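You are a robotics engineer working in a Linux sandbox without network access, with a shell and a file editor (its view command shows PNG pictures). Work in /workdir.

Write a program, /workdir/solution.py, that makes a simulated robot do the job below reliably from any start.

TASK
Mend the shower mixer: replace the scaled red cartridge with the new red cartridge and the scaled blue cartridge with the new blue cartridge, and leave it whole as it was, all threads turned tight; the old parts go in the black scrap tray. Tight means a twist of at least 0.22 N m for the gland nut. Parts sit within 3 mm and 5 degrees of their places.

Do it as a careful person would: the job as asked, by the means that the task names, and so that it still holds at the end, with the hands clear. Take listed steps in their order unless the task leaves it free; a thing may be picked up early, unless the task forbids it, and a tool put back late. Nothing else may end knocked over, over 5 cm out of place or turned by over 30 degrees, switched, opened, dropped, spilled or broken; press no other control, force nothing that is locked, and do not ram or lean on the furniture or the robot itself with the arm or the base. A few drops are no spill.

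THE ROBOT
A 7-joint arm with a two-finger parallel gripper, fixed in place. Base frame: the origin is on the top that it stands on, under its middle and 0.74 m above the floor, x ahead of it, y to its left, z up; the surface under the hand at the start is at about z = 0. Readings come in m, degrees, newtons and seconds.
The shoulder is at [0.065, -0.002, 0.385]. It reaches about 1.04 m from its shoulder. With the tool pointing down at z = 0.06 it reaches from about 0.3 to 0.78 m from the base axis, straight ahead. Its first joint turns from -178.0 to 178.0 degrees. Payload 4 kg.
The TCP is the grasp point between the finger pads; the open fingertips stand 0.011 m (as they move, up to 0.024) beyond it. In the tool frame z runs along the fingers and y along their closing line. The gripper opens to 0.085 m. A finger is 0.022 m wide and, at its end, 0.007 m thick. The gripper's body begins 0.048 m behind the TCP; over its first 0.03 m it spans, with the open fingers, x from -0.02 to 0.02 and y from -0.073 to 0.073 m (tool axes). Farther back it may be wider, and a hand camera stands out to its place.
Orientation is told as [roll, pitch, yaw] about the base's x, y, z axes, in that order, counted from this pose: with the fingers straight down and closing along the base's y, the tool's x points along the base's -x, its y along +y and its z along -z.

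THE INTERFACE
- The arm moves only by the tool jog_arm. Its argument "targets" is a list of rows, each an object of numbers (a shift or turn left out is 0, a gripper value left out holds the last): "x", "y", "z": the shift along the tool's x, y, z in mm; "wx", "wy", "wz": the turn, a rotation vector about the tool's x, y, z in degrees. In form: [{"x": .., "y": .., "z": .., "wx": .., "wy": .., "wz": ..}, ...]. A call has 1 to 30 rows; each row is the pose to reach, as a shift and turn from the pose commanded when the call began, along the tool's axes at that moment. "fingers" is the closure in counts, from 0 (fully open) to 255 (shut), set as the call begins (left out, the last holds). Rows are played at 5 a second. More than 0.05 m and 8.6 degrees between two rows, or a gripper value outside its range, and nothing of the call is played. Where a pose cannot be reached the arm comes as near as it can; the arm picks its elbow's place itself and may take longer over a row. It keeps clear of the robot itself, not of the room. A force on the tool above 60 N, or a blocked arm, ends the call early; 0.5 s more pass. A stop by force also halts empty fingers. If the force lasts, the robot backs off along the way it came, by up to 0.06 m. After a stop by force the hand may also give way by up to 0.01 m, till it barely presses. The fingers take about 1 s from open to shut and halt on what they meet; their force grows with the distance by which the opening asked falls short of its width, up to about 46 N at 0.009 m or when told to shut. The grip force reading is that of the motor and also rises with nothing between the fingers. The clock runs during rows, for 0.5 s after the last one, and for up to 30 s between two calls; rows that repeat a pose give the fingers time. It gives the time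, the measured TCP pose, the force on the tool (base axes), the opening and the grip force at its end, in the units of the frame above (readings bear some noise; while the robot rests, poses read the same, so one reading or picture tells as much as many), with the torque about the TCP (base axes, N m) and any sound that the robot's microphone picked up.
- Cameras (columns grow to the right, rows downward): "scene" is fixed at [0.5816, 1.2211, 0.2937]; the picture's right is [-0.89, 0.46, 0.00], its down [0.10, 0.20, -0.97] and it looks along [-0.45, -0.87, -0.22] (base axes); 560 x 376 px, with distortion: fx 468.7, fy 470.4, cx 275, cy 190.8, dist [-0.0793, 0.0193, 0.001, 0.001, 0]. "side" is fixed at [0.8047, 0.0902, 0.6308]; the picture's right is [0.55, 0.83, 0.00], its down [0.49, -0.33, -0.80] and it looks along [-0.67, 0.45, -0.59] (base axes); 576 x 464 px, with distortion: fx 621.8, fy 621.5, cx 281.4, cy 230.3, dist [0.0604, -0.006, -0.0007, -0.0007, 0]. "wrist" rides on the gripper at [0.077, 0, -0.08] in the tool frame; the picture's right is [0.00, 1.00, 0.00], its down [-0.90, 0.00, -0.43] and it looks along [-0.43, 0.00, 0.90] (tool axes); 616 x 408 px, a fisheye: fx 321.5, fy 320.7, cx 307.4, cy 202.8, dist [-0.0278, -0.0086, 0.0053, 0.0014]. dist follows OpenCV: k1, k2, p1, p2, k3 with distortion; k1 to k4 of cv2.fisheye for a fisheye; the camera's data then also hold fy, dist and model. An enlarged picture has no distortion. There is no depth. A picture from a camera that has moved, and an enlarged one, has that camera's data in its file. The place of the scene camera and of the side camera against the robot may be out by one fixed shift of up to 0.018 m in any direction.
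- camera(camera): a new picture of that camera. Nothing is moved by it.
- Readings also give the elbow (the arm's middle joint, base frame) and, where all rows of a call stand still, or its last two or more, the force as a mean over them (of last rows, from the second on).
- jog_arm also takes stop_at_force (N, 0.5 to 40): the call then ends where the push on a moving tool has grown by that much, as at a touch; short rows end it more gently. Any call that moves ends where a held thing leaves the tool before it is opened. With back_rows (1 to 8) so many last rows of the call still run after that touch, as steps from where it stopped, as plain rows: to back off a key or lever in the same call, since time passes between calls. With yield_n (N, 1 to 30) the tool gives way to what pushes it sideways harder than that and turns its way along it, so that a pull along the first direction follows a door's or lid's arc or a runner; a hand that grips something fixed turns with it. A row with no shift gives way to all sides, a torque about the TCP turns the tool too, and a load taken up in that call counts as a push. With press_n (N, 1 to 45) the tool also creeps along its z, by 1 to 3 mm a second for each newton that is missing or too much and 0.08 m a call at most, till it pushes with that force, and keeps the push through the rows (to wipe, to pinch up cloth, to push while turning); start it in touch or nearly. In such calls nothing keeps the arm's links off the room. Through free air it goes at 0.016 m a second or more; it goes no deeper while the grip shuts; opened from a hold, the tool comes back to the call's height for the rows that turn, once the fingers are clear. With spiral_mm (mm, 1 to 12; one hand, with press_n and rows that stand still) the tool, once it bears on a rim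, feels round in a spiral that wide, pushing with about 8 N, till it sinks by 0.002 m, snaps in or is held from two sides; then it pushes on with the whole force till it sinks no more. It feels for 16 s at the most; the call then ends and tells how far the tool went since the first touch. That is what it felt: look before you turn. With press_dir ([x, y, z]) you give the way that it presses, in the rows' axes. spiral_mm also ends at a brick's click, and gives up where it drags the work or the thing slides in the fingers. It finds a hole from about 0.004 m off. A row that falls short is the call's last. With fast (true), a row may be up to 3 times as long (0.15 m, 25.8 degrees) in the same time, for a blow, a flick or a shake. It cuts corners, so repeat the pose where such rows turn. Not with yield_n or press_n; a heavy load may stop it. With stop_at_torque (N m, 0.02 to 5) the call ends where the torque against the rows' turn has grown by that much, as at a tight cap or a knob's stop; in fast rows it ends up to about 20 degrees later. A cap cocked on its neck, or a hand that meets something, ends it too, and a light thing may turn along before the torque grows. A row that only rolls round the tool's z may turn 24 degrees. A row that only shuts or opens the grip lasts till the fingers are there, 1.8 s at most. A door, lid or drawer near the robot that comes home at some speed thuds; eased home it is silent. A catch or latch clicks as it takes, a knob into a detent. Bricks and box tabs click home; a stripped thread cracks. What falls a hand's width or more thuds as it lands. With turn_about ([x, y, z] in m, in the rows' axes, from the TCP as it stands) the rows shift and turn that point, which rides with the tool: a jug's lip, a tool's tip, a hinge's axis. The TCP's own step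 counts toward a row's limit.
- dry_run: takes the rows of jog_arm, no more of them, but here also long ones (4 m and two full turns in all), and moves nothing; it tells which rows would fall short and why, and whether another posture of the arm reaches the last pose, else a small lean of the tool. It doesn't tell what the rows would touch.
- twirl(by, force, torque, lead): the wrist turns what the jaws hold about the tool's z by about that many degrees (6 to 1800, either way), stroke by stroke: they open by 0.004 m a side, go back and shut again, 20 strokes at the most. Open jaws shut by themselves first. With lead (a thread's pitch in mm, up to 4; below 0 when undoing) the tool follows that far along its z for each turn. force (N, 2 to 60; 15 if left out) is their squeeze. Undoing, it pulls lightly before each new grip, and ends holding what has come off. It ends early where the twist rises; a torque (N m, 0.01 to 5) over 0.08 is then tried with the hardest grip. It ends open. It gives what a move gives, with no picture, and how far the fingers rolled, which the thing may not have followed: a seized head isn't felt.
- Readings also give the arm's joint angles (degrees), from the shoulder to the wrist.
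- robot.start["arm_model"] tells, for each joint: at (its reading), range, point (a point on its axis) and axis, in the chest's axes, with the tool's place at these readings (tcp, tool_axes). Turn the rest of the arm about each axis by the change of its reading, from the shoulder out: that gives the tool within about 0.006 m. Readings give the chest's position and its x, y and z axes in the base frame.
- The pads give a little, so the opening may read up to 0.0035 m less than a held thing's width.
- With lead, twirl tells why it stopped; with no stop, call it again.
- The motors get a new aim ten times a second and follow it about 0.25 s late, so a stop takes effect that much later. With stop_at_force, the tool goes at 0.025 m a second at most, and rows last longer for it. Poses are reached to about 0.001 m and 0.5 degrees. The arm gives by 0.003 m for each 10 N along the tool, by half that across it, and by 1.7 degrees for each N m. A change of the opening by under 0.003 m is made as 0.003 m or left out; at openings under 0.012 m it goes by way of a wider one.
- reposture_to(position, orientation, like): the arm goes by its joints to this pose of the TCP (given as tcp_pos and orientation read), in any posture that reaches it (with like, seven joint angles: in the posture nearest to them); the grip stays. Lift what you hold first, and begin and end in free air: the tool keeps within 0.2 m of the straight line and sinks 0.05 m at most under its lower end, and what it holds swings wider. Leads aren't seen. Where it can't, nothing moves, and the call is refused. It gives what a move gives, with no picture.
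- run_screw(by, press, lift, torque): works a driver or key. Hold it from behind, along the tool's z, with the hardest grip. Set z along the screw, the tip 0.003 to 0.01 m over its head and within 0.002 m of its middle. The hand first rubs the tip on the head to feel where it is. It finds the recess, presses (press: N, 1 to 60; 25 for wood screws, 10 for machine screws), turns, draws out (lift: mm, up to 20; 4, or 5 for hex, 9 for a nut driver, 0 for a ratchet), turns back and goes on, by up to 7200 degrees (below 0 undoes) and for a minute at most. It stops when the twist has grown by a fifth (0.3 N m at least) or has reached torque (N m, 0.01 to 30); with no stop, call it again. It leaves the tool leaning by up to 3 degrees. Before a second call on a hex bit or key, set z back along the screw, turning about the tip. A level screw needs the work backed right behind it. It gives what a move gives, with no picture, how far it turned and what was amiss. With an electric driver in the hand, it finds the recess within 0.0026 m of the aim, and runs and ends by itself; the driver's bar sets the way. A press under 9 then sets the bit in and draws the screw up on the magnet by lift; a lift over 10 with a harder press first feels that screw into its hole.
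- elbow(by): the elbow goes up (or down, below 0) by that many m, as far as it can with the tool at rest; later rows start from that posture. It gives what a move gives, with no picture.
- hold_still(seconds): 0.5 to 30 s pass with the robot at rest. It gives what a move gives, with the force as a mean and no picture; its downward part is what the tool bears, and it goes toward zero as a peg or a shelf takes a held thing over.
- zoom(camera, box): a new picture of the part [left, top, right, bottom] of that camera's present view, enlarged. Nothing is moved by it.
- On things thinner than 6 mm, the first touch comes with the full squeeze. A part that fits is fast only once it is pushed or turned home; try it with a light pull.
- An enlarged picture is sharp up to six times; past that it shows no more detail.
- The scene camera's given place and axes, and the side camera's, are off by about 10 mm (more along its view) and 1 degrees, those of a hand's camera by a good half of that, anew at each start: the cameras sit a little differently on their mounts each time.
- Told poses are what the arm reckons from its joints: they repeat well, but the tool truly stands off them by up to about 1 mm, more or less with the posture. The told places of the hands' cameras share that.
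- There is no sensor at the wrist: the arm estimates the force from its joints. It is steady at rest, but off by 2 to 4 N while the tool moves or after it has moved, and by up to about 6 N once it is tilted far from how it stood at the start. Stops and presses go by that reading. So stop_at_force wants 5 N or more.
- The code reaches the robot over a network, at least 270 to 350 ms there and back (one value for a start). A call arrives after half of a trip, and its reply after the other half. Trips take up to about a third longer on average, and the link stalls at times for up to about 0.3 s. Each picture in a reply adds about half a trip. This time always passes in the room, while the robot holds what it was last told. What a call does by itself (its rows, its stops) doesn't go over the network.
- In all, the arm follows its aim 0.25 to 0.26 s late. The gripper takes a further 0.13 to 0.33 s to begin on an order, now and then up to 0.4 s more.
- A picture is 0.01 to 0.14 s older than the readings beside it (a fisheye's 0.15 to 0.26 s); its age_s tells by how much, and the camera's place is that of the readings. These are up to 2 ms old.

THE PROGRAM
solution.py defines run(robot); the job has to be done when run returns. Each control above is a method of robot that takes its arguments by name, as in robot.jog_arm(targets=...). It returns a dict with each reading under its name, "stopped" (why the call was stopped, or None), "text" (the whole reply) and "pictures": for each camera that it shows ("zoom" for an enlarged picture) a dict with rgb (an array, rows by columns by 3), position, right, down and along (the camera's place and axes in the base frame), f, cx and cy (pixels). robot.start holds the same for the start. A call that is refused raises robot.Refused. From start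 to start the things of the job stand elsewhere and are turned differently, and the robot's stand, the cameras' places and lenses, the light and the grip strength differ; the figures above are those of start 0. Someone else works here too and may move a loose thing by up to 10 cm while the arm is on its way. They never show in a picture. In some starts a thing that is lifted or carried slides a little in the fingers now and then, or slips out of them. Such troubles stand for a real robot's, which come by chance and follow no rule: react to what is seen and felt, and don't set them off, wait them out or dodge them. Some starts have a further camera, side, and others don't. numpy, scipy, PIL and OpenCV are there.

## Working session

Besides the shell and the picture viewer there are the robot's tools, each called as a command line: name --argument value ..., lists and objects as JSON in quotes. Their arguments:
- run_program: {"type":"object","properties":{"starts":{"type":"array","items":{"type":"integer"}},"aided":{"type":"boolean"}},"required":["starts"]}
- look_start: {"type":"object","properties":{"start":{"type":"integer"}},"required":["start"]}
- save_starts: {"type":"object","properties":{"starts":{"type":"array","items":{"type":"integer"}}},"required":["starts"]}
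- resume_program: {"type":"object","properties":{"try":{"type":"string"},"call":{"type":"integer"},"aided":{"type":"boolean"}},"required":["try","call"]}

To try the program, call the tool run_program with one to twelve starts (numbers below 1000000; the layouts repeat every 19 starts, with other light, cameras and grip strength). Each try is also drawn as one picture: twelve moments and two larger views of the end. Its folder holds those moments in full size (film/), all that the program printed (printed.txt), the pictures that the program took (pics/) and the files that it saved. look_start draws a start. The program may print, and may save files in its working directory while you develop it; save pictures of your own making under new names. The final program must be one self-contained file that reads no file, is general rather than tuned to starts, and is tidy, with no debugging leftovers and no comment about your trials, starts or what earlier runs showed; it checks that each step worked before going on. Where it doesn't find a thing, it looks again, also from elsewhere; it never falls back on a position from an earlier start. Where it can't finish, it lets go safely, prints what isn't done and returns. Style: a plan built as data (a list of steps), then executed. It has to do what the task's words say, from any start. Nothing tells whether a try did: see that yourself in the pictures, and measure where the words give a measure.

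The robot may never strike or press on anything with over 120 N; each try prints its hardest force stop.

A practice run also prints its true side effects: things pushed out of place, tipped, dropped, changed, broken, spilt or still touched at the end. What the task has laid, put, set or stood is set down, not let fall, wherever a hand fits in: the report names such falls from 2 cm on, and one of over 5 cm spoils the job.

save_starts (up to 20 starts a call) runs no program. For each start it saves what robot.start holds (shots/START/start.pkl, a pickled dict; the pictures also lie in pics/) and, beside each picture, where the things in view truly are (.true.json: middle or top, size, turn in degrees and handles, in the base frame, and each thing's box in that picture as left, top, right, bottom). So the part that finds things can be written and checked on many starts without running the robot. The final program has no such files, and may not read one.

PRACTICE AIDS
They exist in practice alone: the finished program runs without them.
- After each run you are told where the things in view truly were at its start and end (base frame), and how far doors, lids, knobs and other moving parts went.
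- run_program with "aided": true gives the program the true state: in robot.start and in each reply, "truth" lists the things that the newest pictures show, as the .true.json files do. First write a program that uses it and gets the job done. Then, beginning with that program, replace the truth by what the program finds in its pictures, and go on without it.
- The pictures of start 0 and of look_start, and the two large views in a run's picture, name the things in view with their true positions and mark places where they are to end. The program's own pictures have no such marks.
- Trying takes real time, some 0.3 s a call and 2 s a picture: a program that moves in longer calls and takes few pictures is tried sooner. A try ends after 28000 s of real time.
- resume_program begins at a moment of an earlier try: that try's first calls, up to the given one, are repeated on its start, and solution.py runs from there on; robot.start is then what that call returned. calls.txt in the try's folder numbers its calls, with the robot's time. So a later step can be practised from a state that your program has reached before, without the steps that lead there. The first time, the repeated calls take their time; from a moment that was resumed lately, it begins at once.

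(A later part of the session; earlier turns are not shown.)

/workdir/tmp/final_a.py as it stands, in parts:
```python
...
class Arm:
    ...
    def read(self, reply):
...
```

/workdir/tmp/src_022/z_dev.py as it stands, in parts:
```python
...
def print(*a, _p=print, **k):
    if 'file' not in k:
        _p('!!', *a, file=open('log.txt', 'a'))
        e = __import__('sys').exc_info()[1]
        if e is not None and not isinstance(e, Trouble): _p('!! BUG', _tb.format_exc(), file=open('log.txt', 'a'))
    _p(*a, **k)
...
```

run_program --starts '[712,713,714,715,716,717,718,719,720,721,722,725]'

```text
start 712: the program ran to its end; ended at 897 s after 330 calls; force stops 0; side effects: none; picture: runs/024_start712/film.png
truly, at the start (base frame, m): shower mixer body middle [0.324, 0.459, 0.03], turned 70.0 degrees; new red cartridge middle [0.433, 0.183, 0.043], turned 14.0 degrees; new blue cartridge middle [0.479, 0.281, 0.035], turned 112.0 degrees; cover plate middle [0.324, 0.459, 0.076], turned 70.0 degrees; gland nut middle [0.307, 0.412, 0.06], turned 70.0 degrees; red topped handle middle [0.307, 0.412, 0.101], turned 70.0 degrees; gland nut middle [0.341, 0.506, 0.06], turned 70.0 degrees; blue topped handle middle [0.341, 0.506, 0.101], turned 70.0 degrees; black scrap tray top [0.333, 0.69, 0.004], turned 62.0 degrees; cartridge board middle [0.308, 0.159, 0.01], turned 104.0 degrees
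truly, at the end (base frame, m): shower mixer body middle [0.324, 0.459, 0.03], turned 70.0 degrees; new red cartridge middle [0.307, 0.412, 0.075], turned 48.0 degrees; new blue cartridge middle [0.341, 0.506, 0.075], turned 132.0 degrees; cover plate middle [0.324, 0.46, 0.076], turned 70.0 degrees; gland nut middle [0.307, 0.412, 0.06], turned -137.0 degrees; red topped handle middle [0.307, 0.412, 0.101], turned 70.0 degrees; gland nut middle [0.341, 0.506, 0.06], turned -137.0 degrees; blue topped handle middle [0.341, 0.506, 0.101], turned 63.0 degrees; scaled red cartridge middle [0.322, 0.668, 0.039], turned 91.0 degrees; scaled blue cartridge middle [0.342, 0.708, 0.039], turned 75.0 degrees; black scrap tray top [0.333, 0.69, 0.004], turned 62.0 degrees; mixer leaflet middle [0.002, 0.562, 0.133], turned 87.0 degrees; scrap tray middle [0.333, 0.69, 0.014], turned 62.0 degrees; cartridge board middle [0.308, 0.159, 0.01], turned 104.0 degrees
The mixer is mended.

start 713: the program ran to its end; ended at 894 s after 331 calls; force stops 0; side effects: none; picture: runs/024_start713/film.png
truly, at the start (base frame, m): shower mixer body middle [0.322, 0.437, 0.03], turned 75.0 degrees; new red cartridge middle [0.482, 0.051, 0.043], turned 40.0 degrees; new blue cartridge middle [0.4, 0.168, 0.043], turned 95.0 degrees; cover plate middle [0.322, 0.437, 0.076], turned 75.0 degrees; gland nut middle [0.309, 0.389, 0.06], turned 75.0 degrees; red topped handle middle [0.309, 0.389, 0.101], turned 75.0 degrees; gland nut middle [0.335, 0.486, 0.06], turned 75.0 degrees; blue topped handle middle [0.335, 0.486, 0.101], turned 75.0 degrees; black scrap tray top [0.365, 0.685, 0.004], turned 86.0 degrees; cartridge board middle [0.415, 0.112, 0.01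], turned 83.0 degrees
truly, at the end (base frame, m): shower mixer body middle [0.324, 0.437, 0.03], turned 75.0 degrees; new red cartridge middle [0.311, 0.388, 0.075], turned 85.0 degrees; new blue cartridge middle [0.336, 0.486, 0.075], turned 125.0 degrees; cover plate middle [0.324, 0.437, 0.076], turned 75.0 degrees; gland nut middle [0.311, 0.389, 0.06], turned -131.0 degrees; red topped handle middle [0.311, 0.389, 0.101], turned 75.0 degrees; gland nut middle [0.336, 0.485, 0.06], turned -130.0 degrees; blue topped handle middle [0.336, 0.485, 0.101], turned 75.0 degrees; scaled red cartridge middle [0.366, 0.661, 0.039], turned 120.0 degrees; scaled blue cartridge middle [0.367, 0.707, 0.039], turned 166.0 degrees; black scrap tray top [0.365, 0.685, 0.004], turned 86.0 degrees; mixer leaflet middle [0.016, 0.509, 0.133], turned 70.0 degrees; scrap tray middle [0.365, 0.685, 0.014], turned 86.0 degrees
truly, parts that move: brown carton right bottom flap turns from 90 (shut) to 0 (open) degrees: -0 at the start, -0 to -0 on the way, -0 at the end; brown carton back bottom flap turns from 90 (shut) to 0 (open) degrees: 0 at the start, 0 to 0 on the way, 0 at the end; brown carton front bottom flap turns from 90 (shut) to 0 (open) degrees: 0 at the start, 0 to 0 on the way, 0 at the end; brown carton left bottom flap turns from 90 (shut) to 0 (open) degrees: 0 at the start, 0 to 0 on the way, 0 at the end
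The mixer is mended.

start 714: the program ran to its end; ended at 880 s after 327 calls; force stops 0; side effects: none; picture: runs/024_start714/film.png
truly, at the start (base frame, m): shower mixer body middle [0.162, 0.54, 0.03], turned 87.0 degrees; new red cartridge middle [0.405, 0.179, 0.043], turned 115.0 degrees; new blue cartridge middle [0.422, 0.338, 0.043], turned -118.0 degrees; cover plate middle [0.162, 0.54, 0.076], turned 87.0 degrees; gland nut middle [0.159, 0.49, 0.06], turned 87.0 degrees; red topped handle middle [0.159, 0.49, 0.101], turned 87.0 degrees; gland nut middle [0.164, 0.59, 0.06], turned 87.0 degrees; blue topped handle middle [0.164, 0.59, 0.101], turned 87.0 degrees; black scrap tray top [0.232, 0.763, 0.004], turned 67.0 degrees; cartridge board middle [0.297, 0.234, 0.01], turned 94.0 degrees
truly, at the end (base frame, m): shower mixer body middle [0.162, 0.54, 0.03], turned 87.0 degrees; new red cartridge middle [0.16, 0.49, 0.075], turned 172.0 degrees; new blue cartridge middle [0.164, 0.59, 0.075], turned -76.0 degrees; cover plate middle [0.162, 0.54, 0.076], turned 87.0 degrees; gland nut middle [0.159, 0.49, 0.06], turned -118.0 degrees; red topped handle middle [0.159, 0.49, 0.101], turned 87.0 degrees; gland nut middle [0.164, 0.59, 0.06], turned -118.0 degrees; blue topped handle middle [0.164, 0.59, 0.101], turned 87.0 degrees; scaled red cartridge middle [0.221, 0.741, 0.039], turned 135.0 degrees; scaled blue cartridge middle [0.24, 0.783, 0.039], turned 105.0 degrees; black scrap tray top [0.232, 0.763, 0.004], turned 67.0 degrees; mixer leaflet middle [-0.073, 0.55, 0.133], turned 75.0 degrees
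truly, parts that move: brown carton back bottom flap turns from 90 (shut) to 0 (open) degrees: 0 at the start, 0 to 0 on the way, 0 at the end; brown carton right bottom flap turns from 90 (shut) to 0 (open) degrees: -0 at the start, -0 to -0 on the way, -0 at the end; brown carton back top flap turns from 90 (shut) to 0 (open) degrees: 0 at the start, 0 to 0 on the way, 0 at the end; brown carton back wall turns from 90 (shut) to 0 (open) degrees: 178 at the start, 178 to 178 on the way, 178 at the end
The mixer is mended.

start 715: the program ran to its end; ended at 888 s after 324 calls; force stops 0; side effects: none; picture: runs/024_start715/film.png
truly, at the start (base frame, m): shower mixer body middle [0.159, 0.518, 0.03], turned 91.0 degrees; new red cartridge middle [0.303, 0.157, 0.043], turned -120.0 degrees; new blue cartridge middle [0.355, 0.349, 0.035], turned -82.0 degrees; cover plate middle [0.159, 0.518, 0.076], turned 91.0 degrees; gland nut middle [0.16, 0.468, 0.06], turned 91.0 degrees; red topped handle middle [0.16, 0.468, 0.101], turned 91.0 degrees; gland nut middle [0.158, 0.568, 0.06], turned 91.0 degrees; blue topped handle middle [0.158, 0.568, 0.101], turned 91.0 degrees; black scrap tray top [0.176, 0.792, 0.004], turned 103.0 degrees; mixer leaflet middle [-0.071, 0.576, 0.133], turned 87.0 degrees; iron middle [-0.57, 0.309, 0.196], turned -180.0 degrees
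truly, at the end (base frame, m): shower mixer body middle [0.159, 0.518, 0.03], turned 91.0 degrees; new red cartridge middle [0.16, 0.468, 0.075], turned -74.0 degrees; new blue cartridge middle [0.159, 0.568, 0.075], turned -52.0 degrees; cover plate middle [0.159, 0.517, 0.076], turned 92.0 degrees; gland nut middle [0.16, 0.468, 0.06], turned -115.0 degrees; red topped handle middle [0.16, 0.468, 0.101], turned 91.0 degrees; gland nut middle [0.158, 0.568, 0.06], turned -130.0 degrees; blue topped handle middle [0.158, 0.568, 0.101], turned 91.0 degrees; scaled red cartridge middle [0.182, 0.766, 0.039], turned 135.0 degrees; scaled blue cartridge middle [0.172, 0.813, 0.039], turned 149.0 degrees; black scrap tray top [0.176, 0.792, 0.004], turned 103.0 degrees; mixer leaflet middle [-0.074, 0.579, 0.133], turned 87.0 degrees
truly, parts that move: brown carton back wall turns from 90 (shut) to 0 (open) degrees: 178 at the start, 178 to 178 on the way, 178 at the end; brown carton back bottom flap turns from 90 (shut) to 0 (open) degrees: 0 at the start, 0 to 0 on the way, 0 at the end; brown carton left wall turns from 90 (shut) to 0 (open) degrees: 2 at the start, 2 to 2 on the way, 2 at the end; brown carton front bottom flap turns from 90 (shut) to 0 (open) degrees: 0 at the start, 0 to 0 on the way, 0 at the end; brown carton left bottom flap turns from 90 (shut) to 0 (open) degrees: 0 at the start, 0 to 0 on the way, 0 at the end
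The mixer is mended.

start 716: the program ran to its end; ended at 882 s after 334 calls; force stops 0; side effects: none; picture: runs/024_start716/film.png
truly, at the start (base frame, m): shower mixer body middle [0.452, 0.49, 0.03], turned 80.0 degrees; new red cartridge middle [0.313, 0.103, 0.043], turned 46.0 degrees; new blue cartridge middle [0.485, 0.139, 0.035], turned 179.0 degrees; cover plate middle [0.452, 0.49, 0.076], turned 80.0 degrees; gland nut middle [0.443, 0.441, 0.06], turned 80.0 degrees; red topped handle middle [0.443, 0.441, 0.101], turned 80.0 degrees; gland nut middle [0.461, 0.539, 0.06], turned 80.0 degrees; blue topped handle middle [0.461, 0.539, 0.101], turned 80.0 degrees; black scrap tray top [0.293, 0.637, 0.004], turned 89.0 degrees; cartridge board middle [0.306, 0.123, 0.01], turned 78.0 degrees; mixer leaflet middle [0.073, 0.513, 0.133], turned 97.0 degrees; scrap tray middle [0.293, 0.637, 0.014], turned 89.0 degrees
truly, at the end (base frame, m): shower mixer body middle [0.452, 0.49, 0.03], turned 80.0 degrees; new red cartridge middle [0.443, 0.44, 0.075], turned 80.0 degrees; new blue cartridge middle [0.461, 0.539, 0.075], turned -146.0 degrees; cover plate middle [0.452, 0.49, 0.076], turned 79.0 degrees; gland nut middle [0.443, 0.441, 0.06], turned -97.0 degrees; red topped handle middle [0.443, 0.441, 0.101], turned 79.0 degrees; gland nut middle [0.461, 0.539, 0.06], turned -98.0 degrees; blue topped handle middle [0.461, 0.539, 0.101], turned 79.0 degrees; scaled red cartridge middle [0.293, 0.613, 0.039], turned 106.0 degrees; scaled blue cartridge middle [0.295, 0.664, 0.039], turned 105.0 degrees; black scrap tray top [0.293, 0.637, 0.004], turned 89.0 degrees; mixer leaflet middle [0.073, 0.513, 0.133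], turned 97.0 degrees; scrap tray middle [0.293, 0.637, 0.014], turned 89.0 degrees; cartridge board middle [0.306, 0.123, 0.01], turned 78.0 degrees
truly, parts that move: brown carton back bottom flap turns from 90 (shut) to 0 (open) degrees: 0 at the start, 0 to 0 on the way, 0 at the end; brown carton back wall turns from 90 (shut) to 0 (open) degrees: 178 at the start, 178 to 178 on the way, 178 at the end
The mixer is mended.

start 717: the program ran to its end; ended at 976 s after 343 calls; force stops 0; side effects: none; picture: runs/024_start717/film.png
truly, at the start (base frame, m): shower mixer body middle [0.515, 0.489, 0.03], turned 79.0 degrees; new red cartridge middle [0.548, 0.161, 0.043], turned -105.0 degrees; new blue cartridge middle [0.452, 0.269, 0.043], turned -99.0 degrees; cover plate middle [0.515, 0.489, 0.076], turned 79.0 degrees; gland nut middle [0.505, 0.44, 0.06], turned 79.0 degrees; red topped handle middle [0.505, 0.44, 0.101], turned 79.0 degrees; gland nut middle [0.525, 0.538, 0.06], turned 79.0 degrees; blue topped handle middle [0.525, 0.538, 0.101], turned 79.0 degrees; black scrap tray top [0.387, 0.786, 0.004], turned 56.0 degrees; cartridge board middle [0.455, 0.22, 0.01], turned 91.0 degrees; mixer leaflet middle [0.073, 0.559, 0.133], turned 78.0 degrees
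truly, at the end (base frame, m): shower mixer body middle [0.515, 0.489, 0.03], turned 78.0 degrees; new red cartridge middle [0.504, 0.44, 0.075], turned -71.0 degrees; new blue cartridge middle [0.525, 0.538, 0.075], turned -81.0 degrees; cover plate middle [0.515, 0.489, 0.076], turned 79.0 degrees; gland nut middle [0.505, 0.44, 0.06], turned -128.0 degrees; red topped handle middle [0.505, 0.44, 0.101], turned 79.0 degrees; gland nut middle [0.525, 0.538, 0.06], turned -144.0 degrees; blue topped handle middle [0.525, 0.538, 0.101], turned 78.0 degrees; scaled red cartridge middle [0.369, 0.764, 0.039], turned 135.0 degrees; scaled blue cartridge middle [0.395, 0.806, 0.039], turned 120.0 degrees; black scrap tray top [0.387, 0.786, 0.004], turned 56.0 degrees; cartridge board middle [0.455, 0.22, 0.01], turned 91.0 degrees
truly, parts that move: brown carton back wall turns from 90 (shut) to 0 (open) degrees: 178 at the start, 178 to 178 on the way, 178 at the end; brown carton back bottom flap turns from 90 (shut) to 0 (open) degrees: 0 at the start, 0 to 0 on the way, 0 at the end; brown carton left wall turns from 90 (shut) to 0 (open) degrees: 2 at the start, 2 to 2 on the way, 2 at the end; brown carton front bottom flap turns from 90 (shut) to 0 (open) degrees: 0 at the start, 0 to 0 on the way, 0 at the end; brown carton left bottom flap turns from 90 (shut) to 0 (open) degrees: 0 at the start, 0 to 0 on the way, 0 at the end
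fit blue handle: the fingers missed the blue handle
The mixer is mended.

start 718: the program ran to its end; ended at 923 s after 336 calls; force stops 0; side effects: none; picture: runs/024_start718/film.png
truly, at the start (base frame, m): shower mixer body middle [0.29, 0.483, 0.03], turned 74.0 degrees; new red cartridge middle [0.377, 0.173, 0.043], turned -22.0 degrees; new blue cartridge middle [0.431, 0.228, 0.043], turned 17.0 degrees; cover plate middle [0.29, 0.483, 0.076], turned 74.0 degrees; gland nut middle [0.276, 0.435, 0.06], turned 74.0 degrees; red topped handle middle [0.276, 0.435, 0.101], turned 74.0 degrees; gland nut middle [0.304, 0.531, 0.06], turned 74.0 degrees; blue topped handle middle [0.304, 0.531, 0.101], turned 74.0 degrees; black scrap tray top [0.373, 0.718, 0.004], turned 80.0 degrees; mixer leaflet middle [0.016, 0.527, 0.133], turned 110.0 degrees
truly, at the end (base frame, m): shower mixer body middle [0.289, 0.483, 0.03], turned 74.0 degrees; new red cartridge middle [0.275, 0.435, 0.075], turned 6.0 degrees; new blue cartridge middle [0.304, 0.531, 0.075], turned 46.0 degrees; cover plate middle [0.289, 0.484, 0.076], turned 74.0 degrees; gland nut middle [0.275, 0.435, 0.06], turned -149.0 degrees; red topped handle middle [0.275, 0.435, 0.101], turned 76.0 degrees; gland nut middle [0.303, 0.531, 0.06], turned -147.0 degrees; blue topped handle middle [0.303, 0.531, 0.101], turned 64.0 degrees; scaled red cartridge middle [0.369, 0.694, 0.039], turned 137.0 degrees; scaled blue cartridge middle [0.376, 0.739, 0.039], turned 149.0 degrees; black scrap tray top [0.373, 0.719, 0.004], turned 80.0 degrees; mixer leaflet middle [0.016, 0.527, 0.133], turned 110.0 degrees; cartridge board middle [0.365, 0.197, 0.01],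 turned 82.0 degrees
The mixer is mended.

start 719: the program ran to its end; ended at 874 s after 327 calls; force stops 0; side effects: none; picture: runs/024_start719/film.png
truly, at the start (base frame, m): shower mixer body middle [0.393, 0.473, 0.03], turned -177.0 degrees; new red cartridge middle [0.637, 0.434, 0.043], turned -44.0 degrees; new blue cartridge middle [0.585, 0.563, 0.043], turned 60.0 degrees; cover plate middle [0.393, 0.473, 0.076], turned -177.0 degrees; gland nut middle [0.443, 0.475, 0.06], turned -177.0 degrees; red topped handle middle [0.443, 0.475, 0.101], turned -177.0 degrees; gland nut middle [0.343, 0.471, 0.06], turned -177.0 degrees; blue topped handle middle [0.343, 0.471, 0.101], turned -177.0 degrees; black scrap tray top [0.15, 0.421, 0.004], turned -174.0 degrees; scrap tray middle [0.15, 0.421, 0.014], turned -174.0 degrees
truly, at the end (base frame, m): shower mixer body middle [0.394, 0.473, 0.03], turned -178.0 degrees; new red cartridge middle [0.443, 0.476, 0.075], turned -27.0 degrees; new blue cartridge middle [0.344, 0.471, 0.075], turned 47.0 degrees; cover plate middle [0.394, 0.473, 0.076], turned -178.0 degrees; gland nut middle [0.443, 0.475, 0.06], turned -25.0 degrees; red topped handle middle [0.443, 0.475, 0.101], turned -178.0 degrees; gland nut middle [0.344, 0.471, 0.06], turned -41.0 degrees; blue topped handle middle [0.344, 0.471, 0.101], turned -177.0 degrees; scaled red cartridge middle [0.175, 0.424, 0.039], turned -151.0 degrees; scaled blue cartridge middle [0.126, 0.419, 0.039], turned -150.0 degrees; black scrap tray top [0.15, 0.422, 0.004], turned -174.0 degrees; scrap tray middle [0.15, 0.422, 0.014], turned -174.0 degrees; mixer leaflet middle [0.391, 0.096, 0.133], turned 169.0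 degrees
truly, parts that move: iron heat dial turns from 0 (shut) to 270 (open) degrees: 0 at the start, 0 to 0 on the way, 0 at the end; brown carton back bottom flap turns from 90 (shut) to 0 (open) degrees: 0 at the start, 0 to 0 on the way, 0 at the end; brown carton right bottom flap turns from 90 (shut) to 0 (open) degrees: -0 at the start, -0 to -0 on the way, -0 at the end; brown carton back wall turns from 90 (shut) to 0 (open) degrees: 178 at the start, 178 to 178 on the way, 178 at the end; brown carton left bottom flap turns from 90 (shut) to 0 (open) degrees: 0 at the start, 0 to 0 on the way, 0 at the end; brown carton front bottom flap turns from 90 (shut) to 0 (open) degrees: 0 at the start, 0 to 0 on the way, 0 at the end; brown carton left wall turns from 90 (shut) to 0 (open) degrees: 2 at the start, 2 to 2 on the way, 2 at the end
The mixer is mended.

start 720: the program ran to its end; ended at 902 s after 333 calls; force stops 0; side effects: none; picture: runs/024_start720/film.png
truly, at the start (base frame, m): shower mixer body middle [0.314, 0.521, 0.03], turned 64.0 degrees; new red cartridge middle [0.402, 0.187, 0.043], turned 153.0 degrees; new blue cartridge middle [0.411, 0.266, 0.043], turned 86.0 degrees; cover plate middle [0.314, 0.521, 0.076], turned 64.0 degrees; gland nut middle [0.292, 0.476, 0.06], turned 64.0 degrees; red topped handle middle [0.292, 0.476, 0.101], turned 64.0 degrees; gland nut middle [0.336, 0.566, 0.06], turned 64.0 degrees; blue topped handle middle [0.336, 0.566, 0.101], turned 64.0 degrees; black scrap tray top [0.378, 0.781, 0.004], turned 96.0 degrees; mixer leaflet middle [0.045, 0.53, 0.133], turned 98.0 degrees; cartridge board middle [0.405, 0.213, 0.01], turned 65.0 degrees
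truly, at the end (base frame, m): shower mixer body middle [0.315, 0.521, 0.03], turned 64.0 degrees; new red cartridge middle [0.293, 0.476, 0.075], turned -173.0 degrees; new blue cartridge middle [0.336, 0.567, 0.075], turned 109.0 degrees; cover plate middle [0.314, 0.522, 0.076], turned 64.0 degrees; gland nut middle [0.293, 0.476, 0.06], turned -156.0 degrees; red topped handle middle [0.293, 0.476, 0.101], turned 65.0 degrees; gland nut middle [0.336, 0.566, 0.06], turned -144.0 degrees; blue topped handle middle [0.336, 0.566, 0.101], turned 65.0 degrees; scaled red cartridge middle [0.38, 0.757, 0.039], turned 165.0 degrees; scaled blue cartridge middle [0.375, 0.802, 0.039], turned -178.0 degrees; black scrap tray top [0.378, 0.781, 0.004], turned 96.0 degrees; mixer leaflet middle [0.045, 0.53, 0.133], turned 98.0 degrees; cartridge board middle [0.405, 0.213, 0.01], turned 65.0 degrees
The mixer is mended.

start 721: the program ran to its end; ended at 929 s after 338 calls; force stops 0; side effects: none; picture: runs/024_start721/film.png
truly, at the start (base frame, m): shower mixer body middle [0.482, 0.525, 0.03], turned 70.0 degrees; new red cartridge middle [0.554, 0.156, 0.043], turned -113.0 degrees; new blue cartridge middle [0.58, 0.234, 0.035], turned 132.0 degrees; cover plate middle [0.482, 0.525, 0.076], turned 70.0 degrees; gland nut middle [0.464, 0.478, 0.06], turned 70.0 degrees; red topped handle middle [0.464, 0.478, 0.101], turned 70.0 degrees; gland nut middle [0.499, 0.572, 0.06], turned 70.0 degrees; blue topped handle middle [0.499, 0.572, 0.101], turned 70.0 degrees; black scrap tray top [0.396, 0.764, 0.004], turned 61.0 degrees; cartridge board middle [0.417, 0.211, 0.01], turned 89.0 degrees
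truly, at the end (base frame, m): shower mixer body middle [0.48, 0.525, 0.03], turned 69.0 degrees; new red cartridge middle [0.463, 0.478, 0.075], turned -73.0 degrees; new blue cartridge middle [0.498, 0.571, 0.075], turned 157.0 degrees; cover plate middle [0.48, 0.525, 0.076], turned 69.0 degrees; gland nut middle [0.462, 0.478, 0.06], turned -151.0 degrees; red topped handle middle [0.462, 0.478, 0.101], turned 69.0 degrees; gland nut middle [0.498, 0.571, 0.06], turned -168.0 degrees; blue topped handle middle [0.498, 0.571, 0.101], turned 69.0 degrees; scaled red cartridge middle [0.382, 0.74, 0.039], turned 120.0 degrees; scaled blue cartridge middle [0.402, 0.786, 0.039], turned 121.0 degrees; black scrap tray top [0.396, 0.764, 0.004], turned 61.0 degrees; cartridge board middle [0.417, 0.211, 0.01], turned 89.0 degrees
truly, parts that move: brown carton back bottom flap turns from 90 (shut) to 0 (open) degrees: 0 at the start, 0 to 0 on the way, 0 at the end; brown carton front bottom flap turns from 90 (shut) to 0 (open) degrees: 0 at the start, 0 to 0 on the way, 0 at the end; brown carton left bottom flap turns from 90 (shut) to 0 (open) degrees: 0 at the start, 0 to 0 on the way, 0 at the end
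The mixer is mended.

start 722: the program ran to its end; ended at 860 s after 326 calls; force stops 0; side effects: none; picture: runs/024_start722/film.png
truly, at the start (base frame, m): shower mixer body middle [0.2, 0.532, 0.03], turned 113.0 degrees; new red cartridge middle [0.293, 0.158, 0.043], turned -48.0 degrees; new blue cartridge middle [0.274, 0.277, 0.043], turned 155.0 degrees; cover plate middle [0.2, 0.532, 0.076], turned 113.0 degrees; gland nut middle [0.22, 0.486, 0.06], turned 113.0 degrees; red topped handle middle [0.22, 0.486, 0.101], turned 113.0 degrees; gland nut middle [0.181, 0.578, 0.06], turned 113.0 degrees; blue topped handle middle [0.181, 0.578, 0.101], turned 113.0 degrees; black scrap tray top [0.269, 0.758, 0.004], turned 109.0 degrees; cartridge board middle [0.255, 0.239, 0.01], turned 77.0 degrees; mixer leaflet middle [-0.071, 0.587, 0.133], turned 101.0 degrees
truly, at the end (base frame, m): shower mixer body middle [0.2, 0.532, 0.03], turned 113.0 degrees; new red cartridge middle [0.219, 0.486, 0.075], turned -10.0 degrees; new blue cartridge middle [0.181, 0.578, 0.075], turned 177.0 degrees; cover plate middle [0.2, 0.532, 0.076], turned 113.0 degrees; gland nut middle [0.219, 0.485, 0.06], turned -111.0 degrees; red topped handle middle [0.219, 0.485, 0.101], turned 113.0 degrees; gland nut middle [0.181, 0.578, 0.06], turned -106.0 degrees; blue topped handle middle [0.181, 0.578, 0.101], turned 112.0 degrees; scaled red cartridge middle [0.277, 0.735, 0.039], turned 150.0 degrees; scaled blue cartridge middle [0.262, 0.777, 0.039], turned 90.0 degrees; black scrap tray top [0.269, 0.758, 0.004], turned 109.0 degrees; mixer leaflet middle [-0.071, 0.587, 0.133], turned 101.0 degrees; cartridge board middle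 [0.255, 0.239, 0.01], turned 77.0 degrees
The mixer is mended.

start 725: the program ran to its end; ended at 975 s after 356 calls; force stops 0; side effects: none; picture: runs/024_start725/film.png
truly, at the start (base frame, m): shower mixer body middle [0.232, 0.524, 0.03], turned 80.0 degrees; new red cartridge middle [0.319, 0.18, 0.043], turned -97.0 degrees; new blue cartridge middle [0.461, 0.323, 0.011], turned 100.0 degrees; cover plate middle [0.232, 0.524, 0.076], turned 80.0 degrees; gland nut middle [0.224, 0.474, 0.06], turned 80.0 degrees; red topped handle middle [0.224, 0.474, 0.101], turned 80.0 degrees; gland nut middle [0.241, 0.573, 0.06], turned 80.0 degrees; blue topped handle middle [0.241, 0.573, 0.101], turned 80.0 degrees; black scrap tray top [0.24, 0.792, 0.004], turned 69.0 degrees; mixer leaflet middle [-0.058, 0.565, 0.133], turned 76.0 degrees; scrap tray middle [0.24, 0.792, 0.014], turned 69.0 degrees
truly, at the end (base frame, m): shower mixer body middle [0.233, 0.523, 0.03], turned 80.0 degrees; new red cartridge middle [0.224, 0.474, 0.075], turned -62.0 degrees; new blue cartridge middle [0.242, 0.572, 0.075], turned 58.0 degrees; cover plate middle [0.233, 0.524, 0.076], turned 80.0 degrees; red topped handle middle [0.224, 0.474, 0.101], turned 80.0 degrees; blue topped handle middle [0.242, 0.573, 0.101], turned 79.0 degrees; scaled red cartridge middle [0.23, 0.765, 0.039], turned 135.0 degrees; scaled blue cartridge middle [0.248, 0.813, 0.039], turned 135.0 degrees; black scrap tray top [0.24, 0.792, 0.004], turned 69.0 degrees; mixer leaflet middle [-0.058, 0.565, 0.133], turned 76.0 degrees; cartridge board middle [0.26, 0.204, 0.01], turned 97.0 degrees
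The mixer is mended.
```

```bash
cd /workdir; md5sum solution.py tmp/final_a.py runs/024_start7*/solution.py | cut -c1-32 | sort | uniq -c; ls runs/024_start718/film; for s in 712 718; do echo $s; cut -d' ' -f4 runs/024_start$s/calls.txt | sort | uniq -c | tr '\n' ' '; echo; done; ls runs/024_start718/pics | grep -E 'zoom.*png' | tr '\n' ' '; python3 - <<'E'
import cv2,glob,numpy as np
ims=[]
for d in sorted(glob.glob('runs/024_start7*')):
    fs=sorted(f for f in glob.glob(d+'/pics/*wrist.png'))
    a,b=(cv2.imread(f) for f in fs[-2:])
    im=np.vstack([cv2.resize(x[60:340,128:488],(300,233),interpolation=cv2.INTER_AREA) for x in (b,a)])
    cv2.putText(im,d[-3:],(5,20),0,.7,(0,255,255),2); ims.append(im)
cv2.imwrite('tmp/ends.png',np.vstack([np.hstack(ims[:6]),np.hstack(ims[6:])]))
E
```

```text
     14 befd95bca5539295d2ab2daec922d188
00_0s.png
01_31s.png
02_98s.png
03_125s.png
04_158s.png
05_207s.png
06_295s.png
07_373s.png
08_465s.png
09_583s.png
10_807s.png
11_923s.png
712
     55 camera       5 elbow       1 hold_still     263 jog_arm       6 zoom 
718
     55 camera       7 elbow       1 hold_still     267 jog_arm       6 zoom 
141_zoom.png 158_zoom.png 257_zoom.png 275_zoom.png 335_zoom.png 359_zoom.png 
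```

View /workdir/tmp/ends.png

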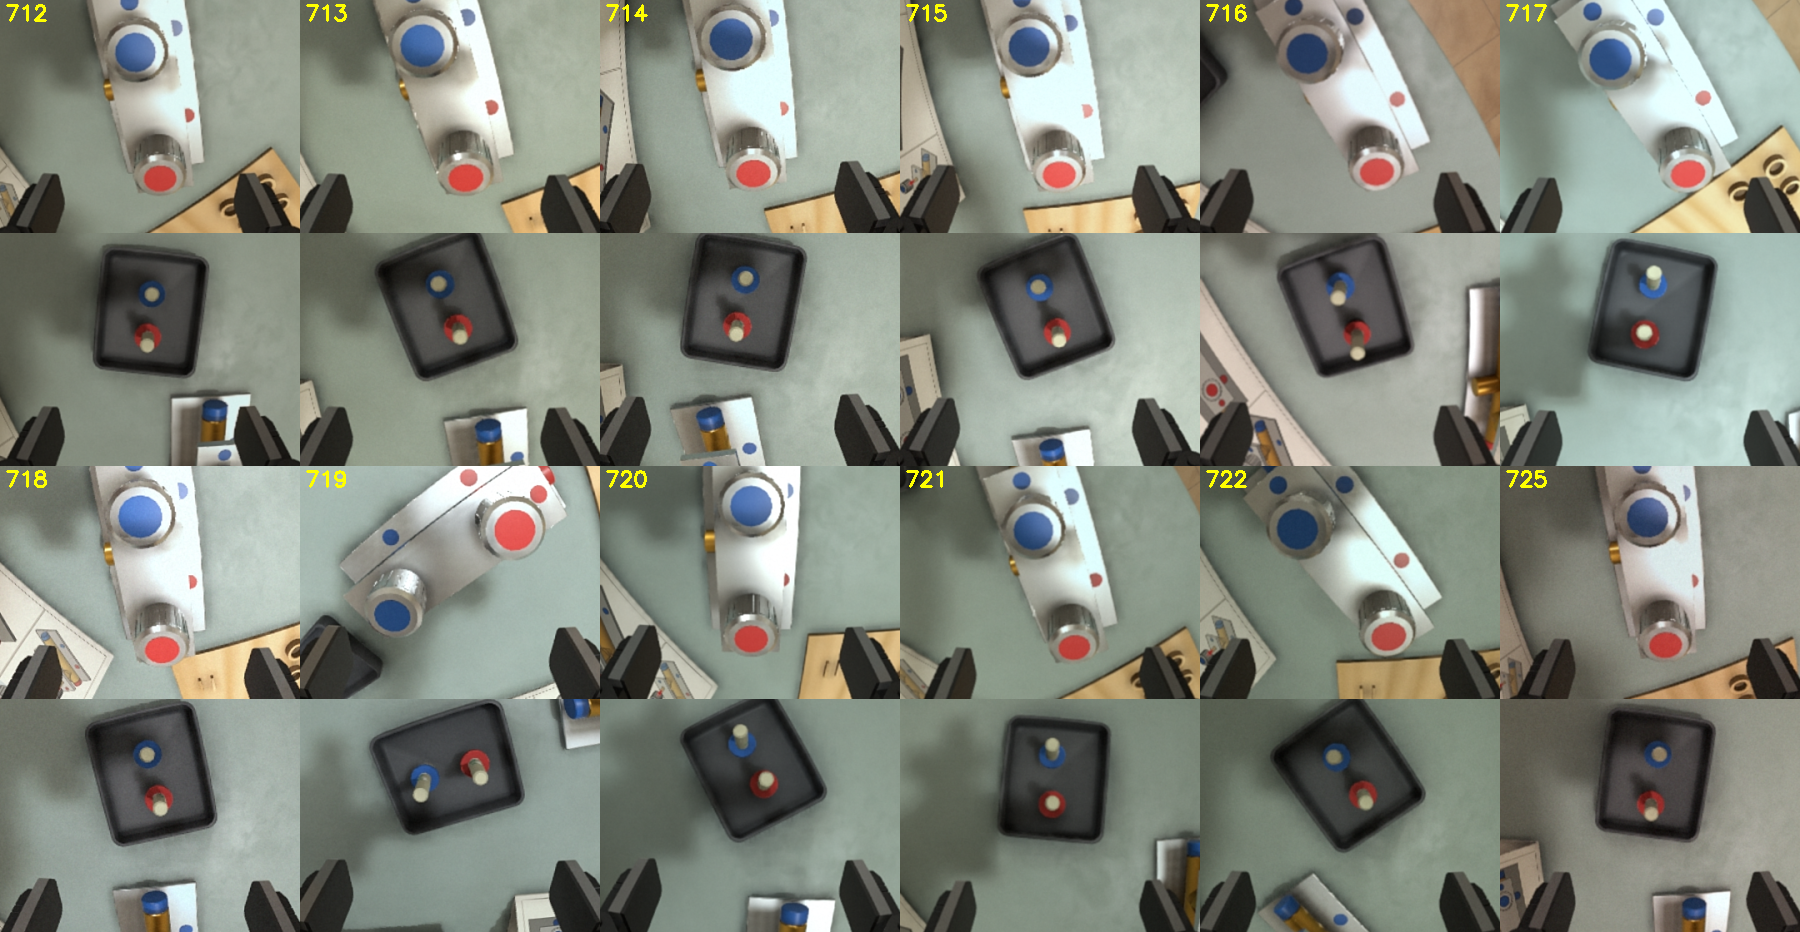

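View /workdir/runs/024_start715/film.png

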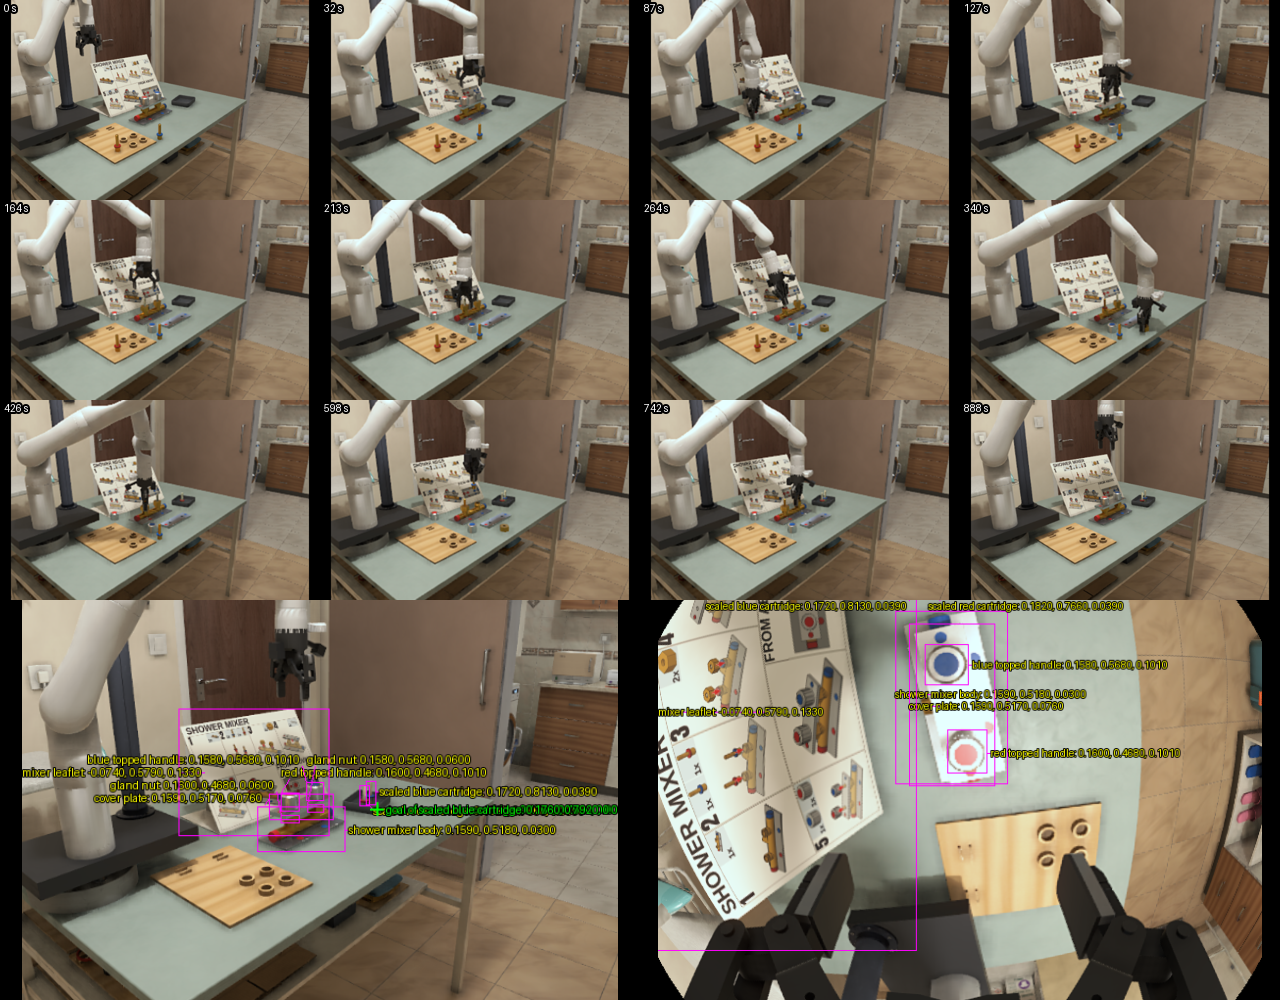

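```bash
cd /workdir && md5sum solution.py tmp/final_a.py && wc -l solution.py && python3 -c "import ast;ast.parse(open('solution.py').read());print('parses')" && grep -nE "open\(|truth|pickle|imwrite|\.save\(" solution.py; ls runs | tail -14; for d in runs/024_*; do echo "== $d"; tail -n 3 $d/printed.txt; done
```

```text
befd95bca5539295d2ab2daec922d188  solution.py
befd95bca5539295d2ab2daec922d188  tmp/final_a.py
1930 solution.py
parses
022_start711
023_start641
024_start712
024_start713
024_start714
024_start715
024_start716
024_start717
024_start718
024_start719
024_start720
024_start721
024_start722
024_start725
== runs/024_start712
The mixer is mended.
== runs/024_start713
The mixer is mended.
== runs/024_start714
The mixer is mended.
== runs/024_start715
The mixer is mended.
== runs/024_start716
The mixer is mended.
== runs/024_start717
fit blue handle: the fingers missed the blue handle
The mixer is mended.
== runs/024_start718
The mixer is mended.
== runs/024_start719
The mixer is mended.
== runs/024_start720
The mixer is mended.
== runs/024_start721
The mixer is mended.
== runs/024_start722
The mixer is mended.
== runs/024_start725
The mixer is mended.
```

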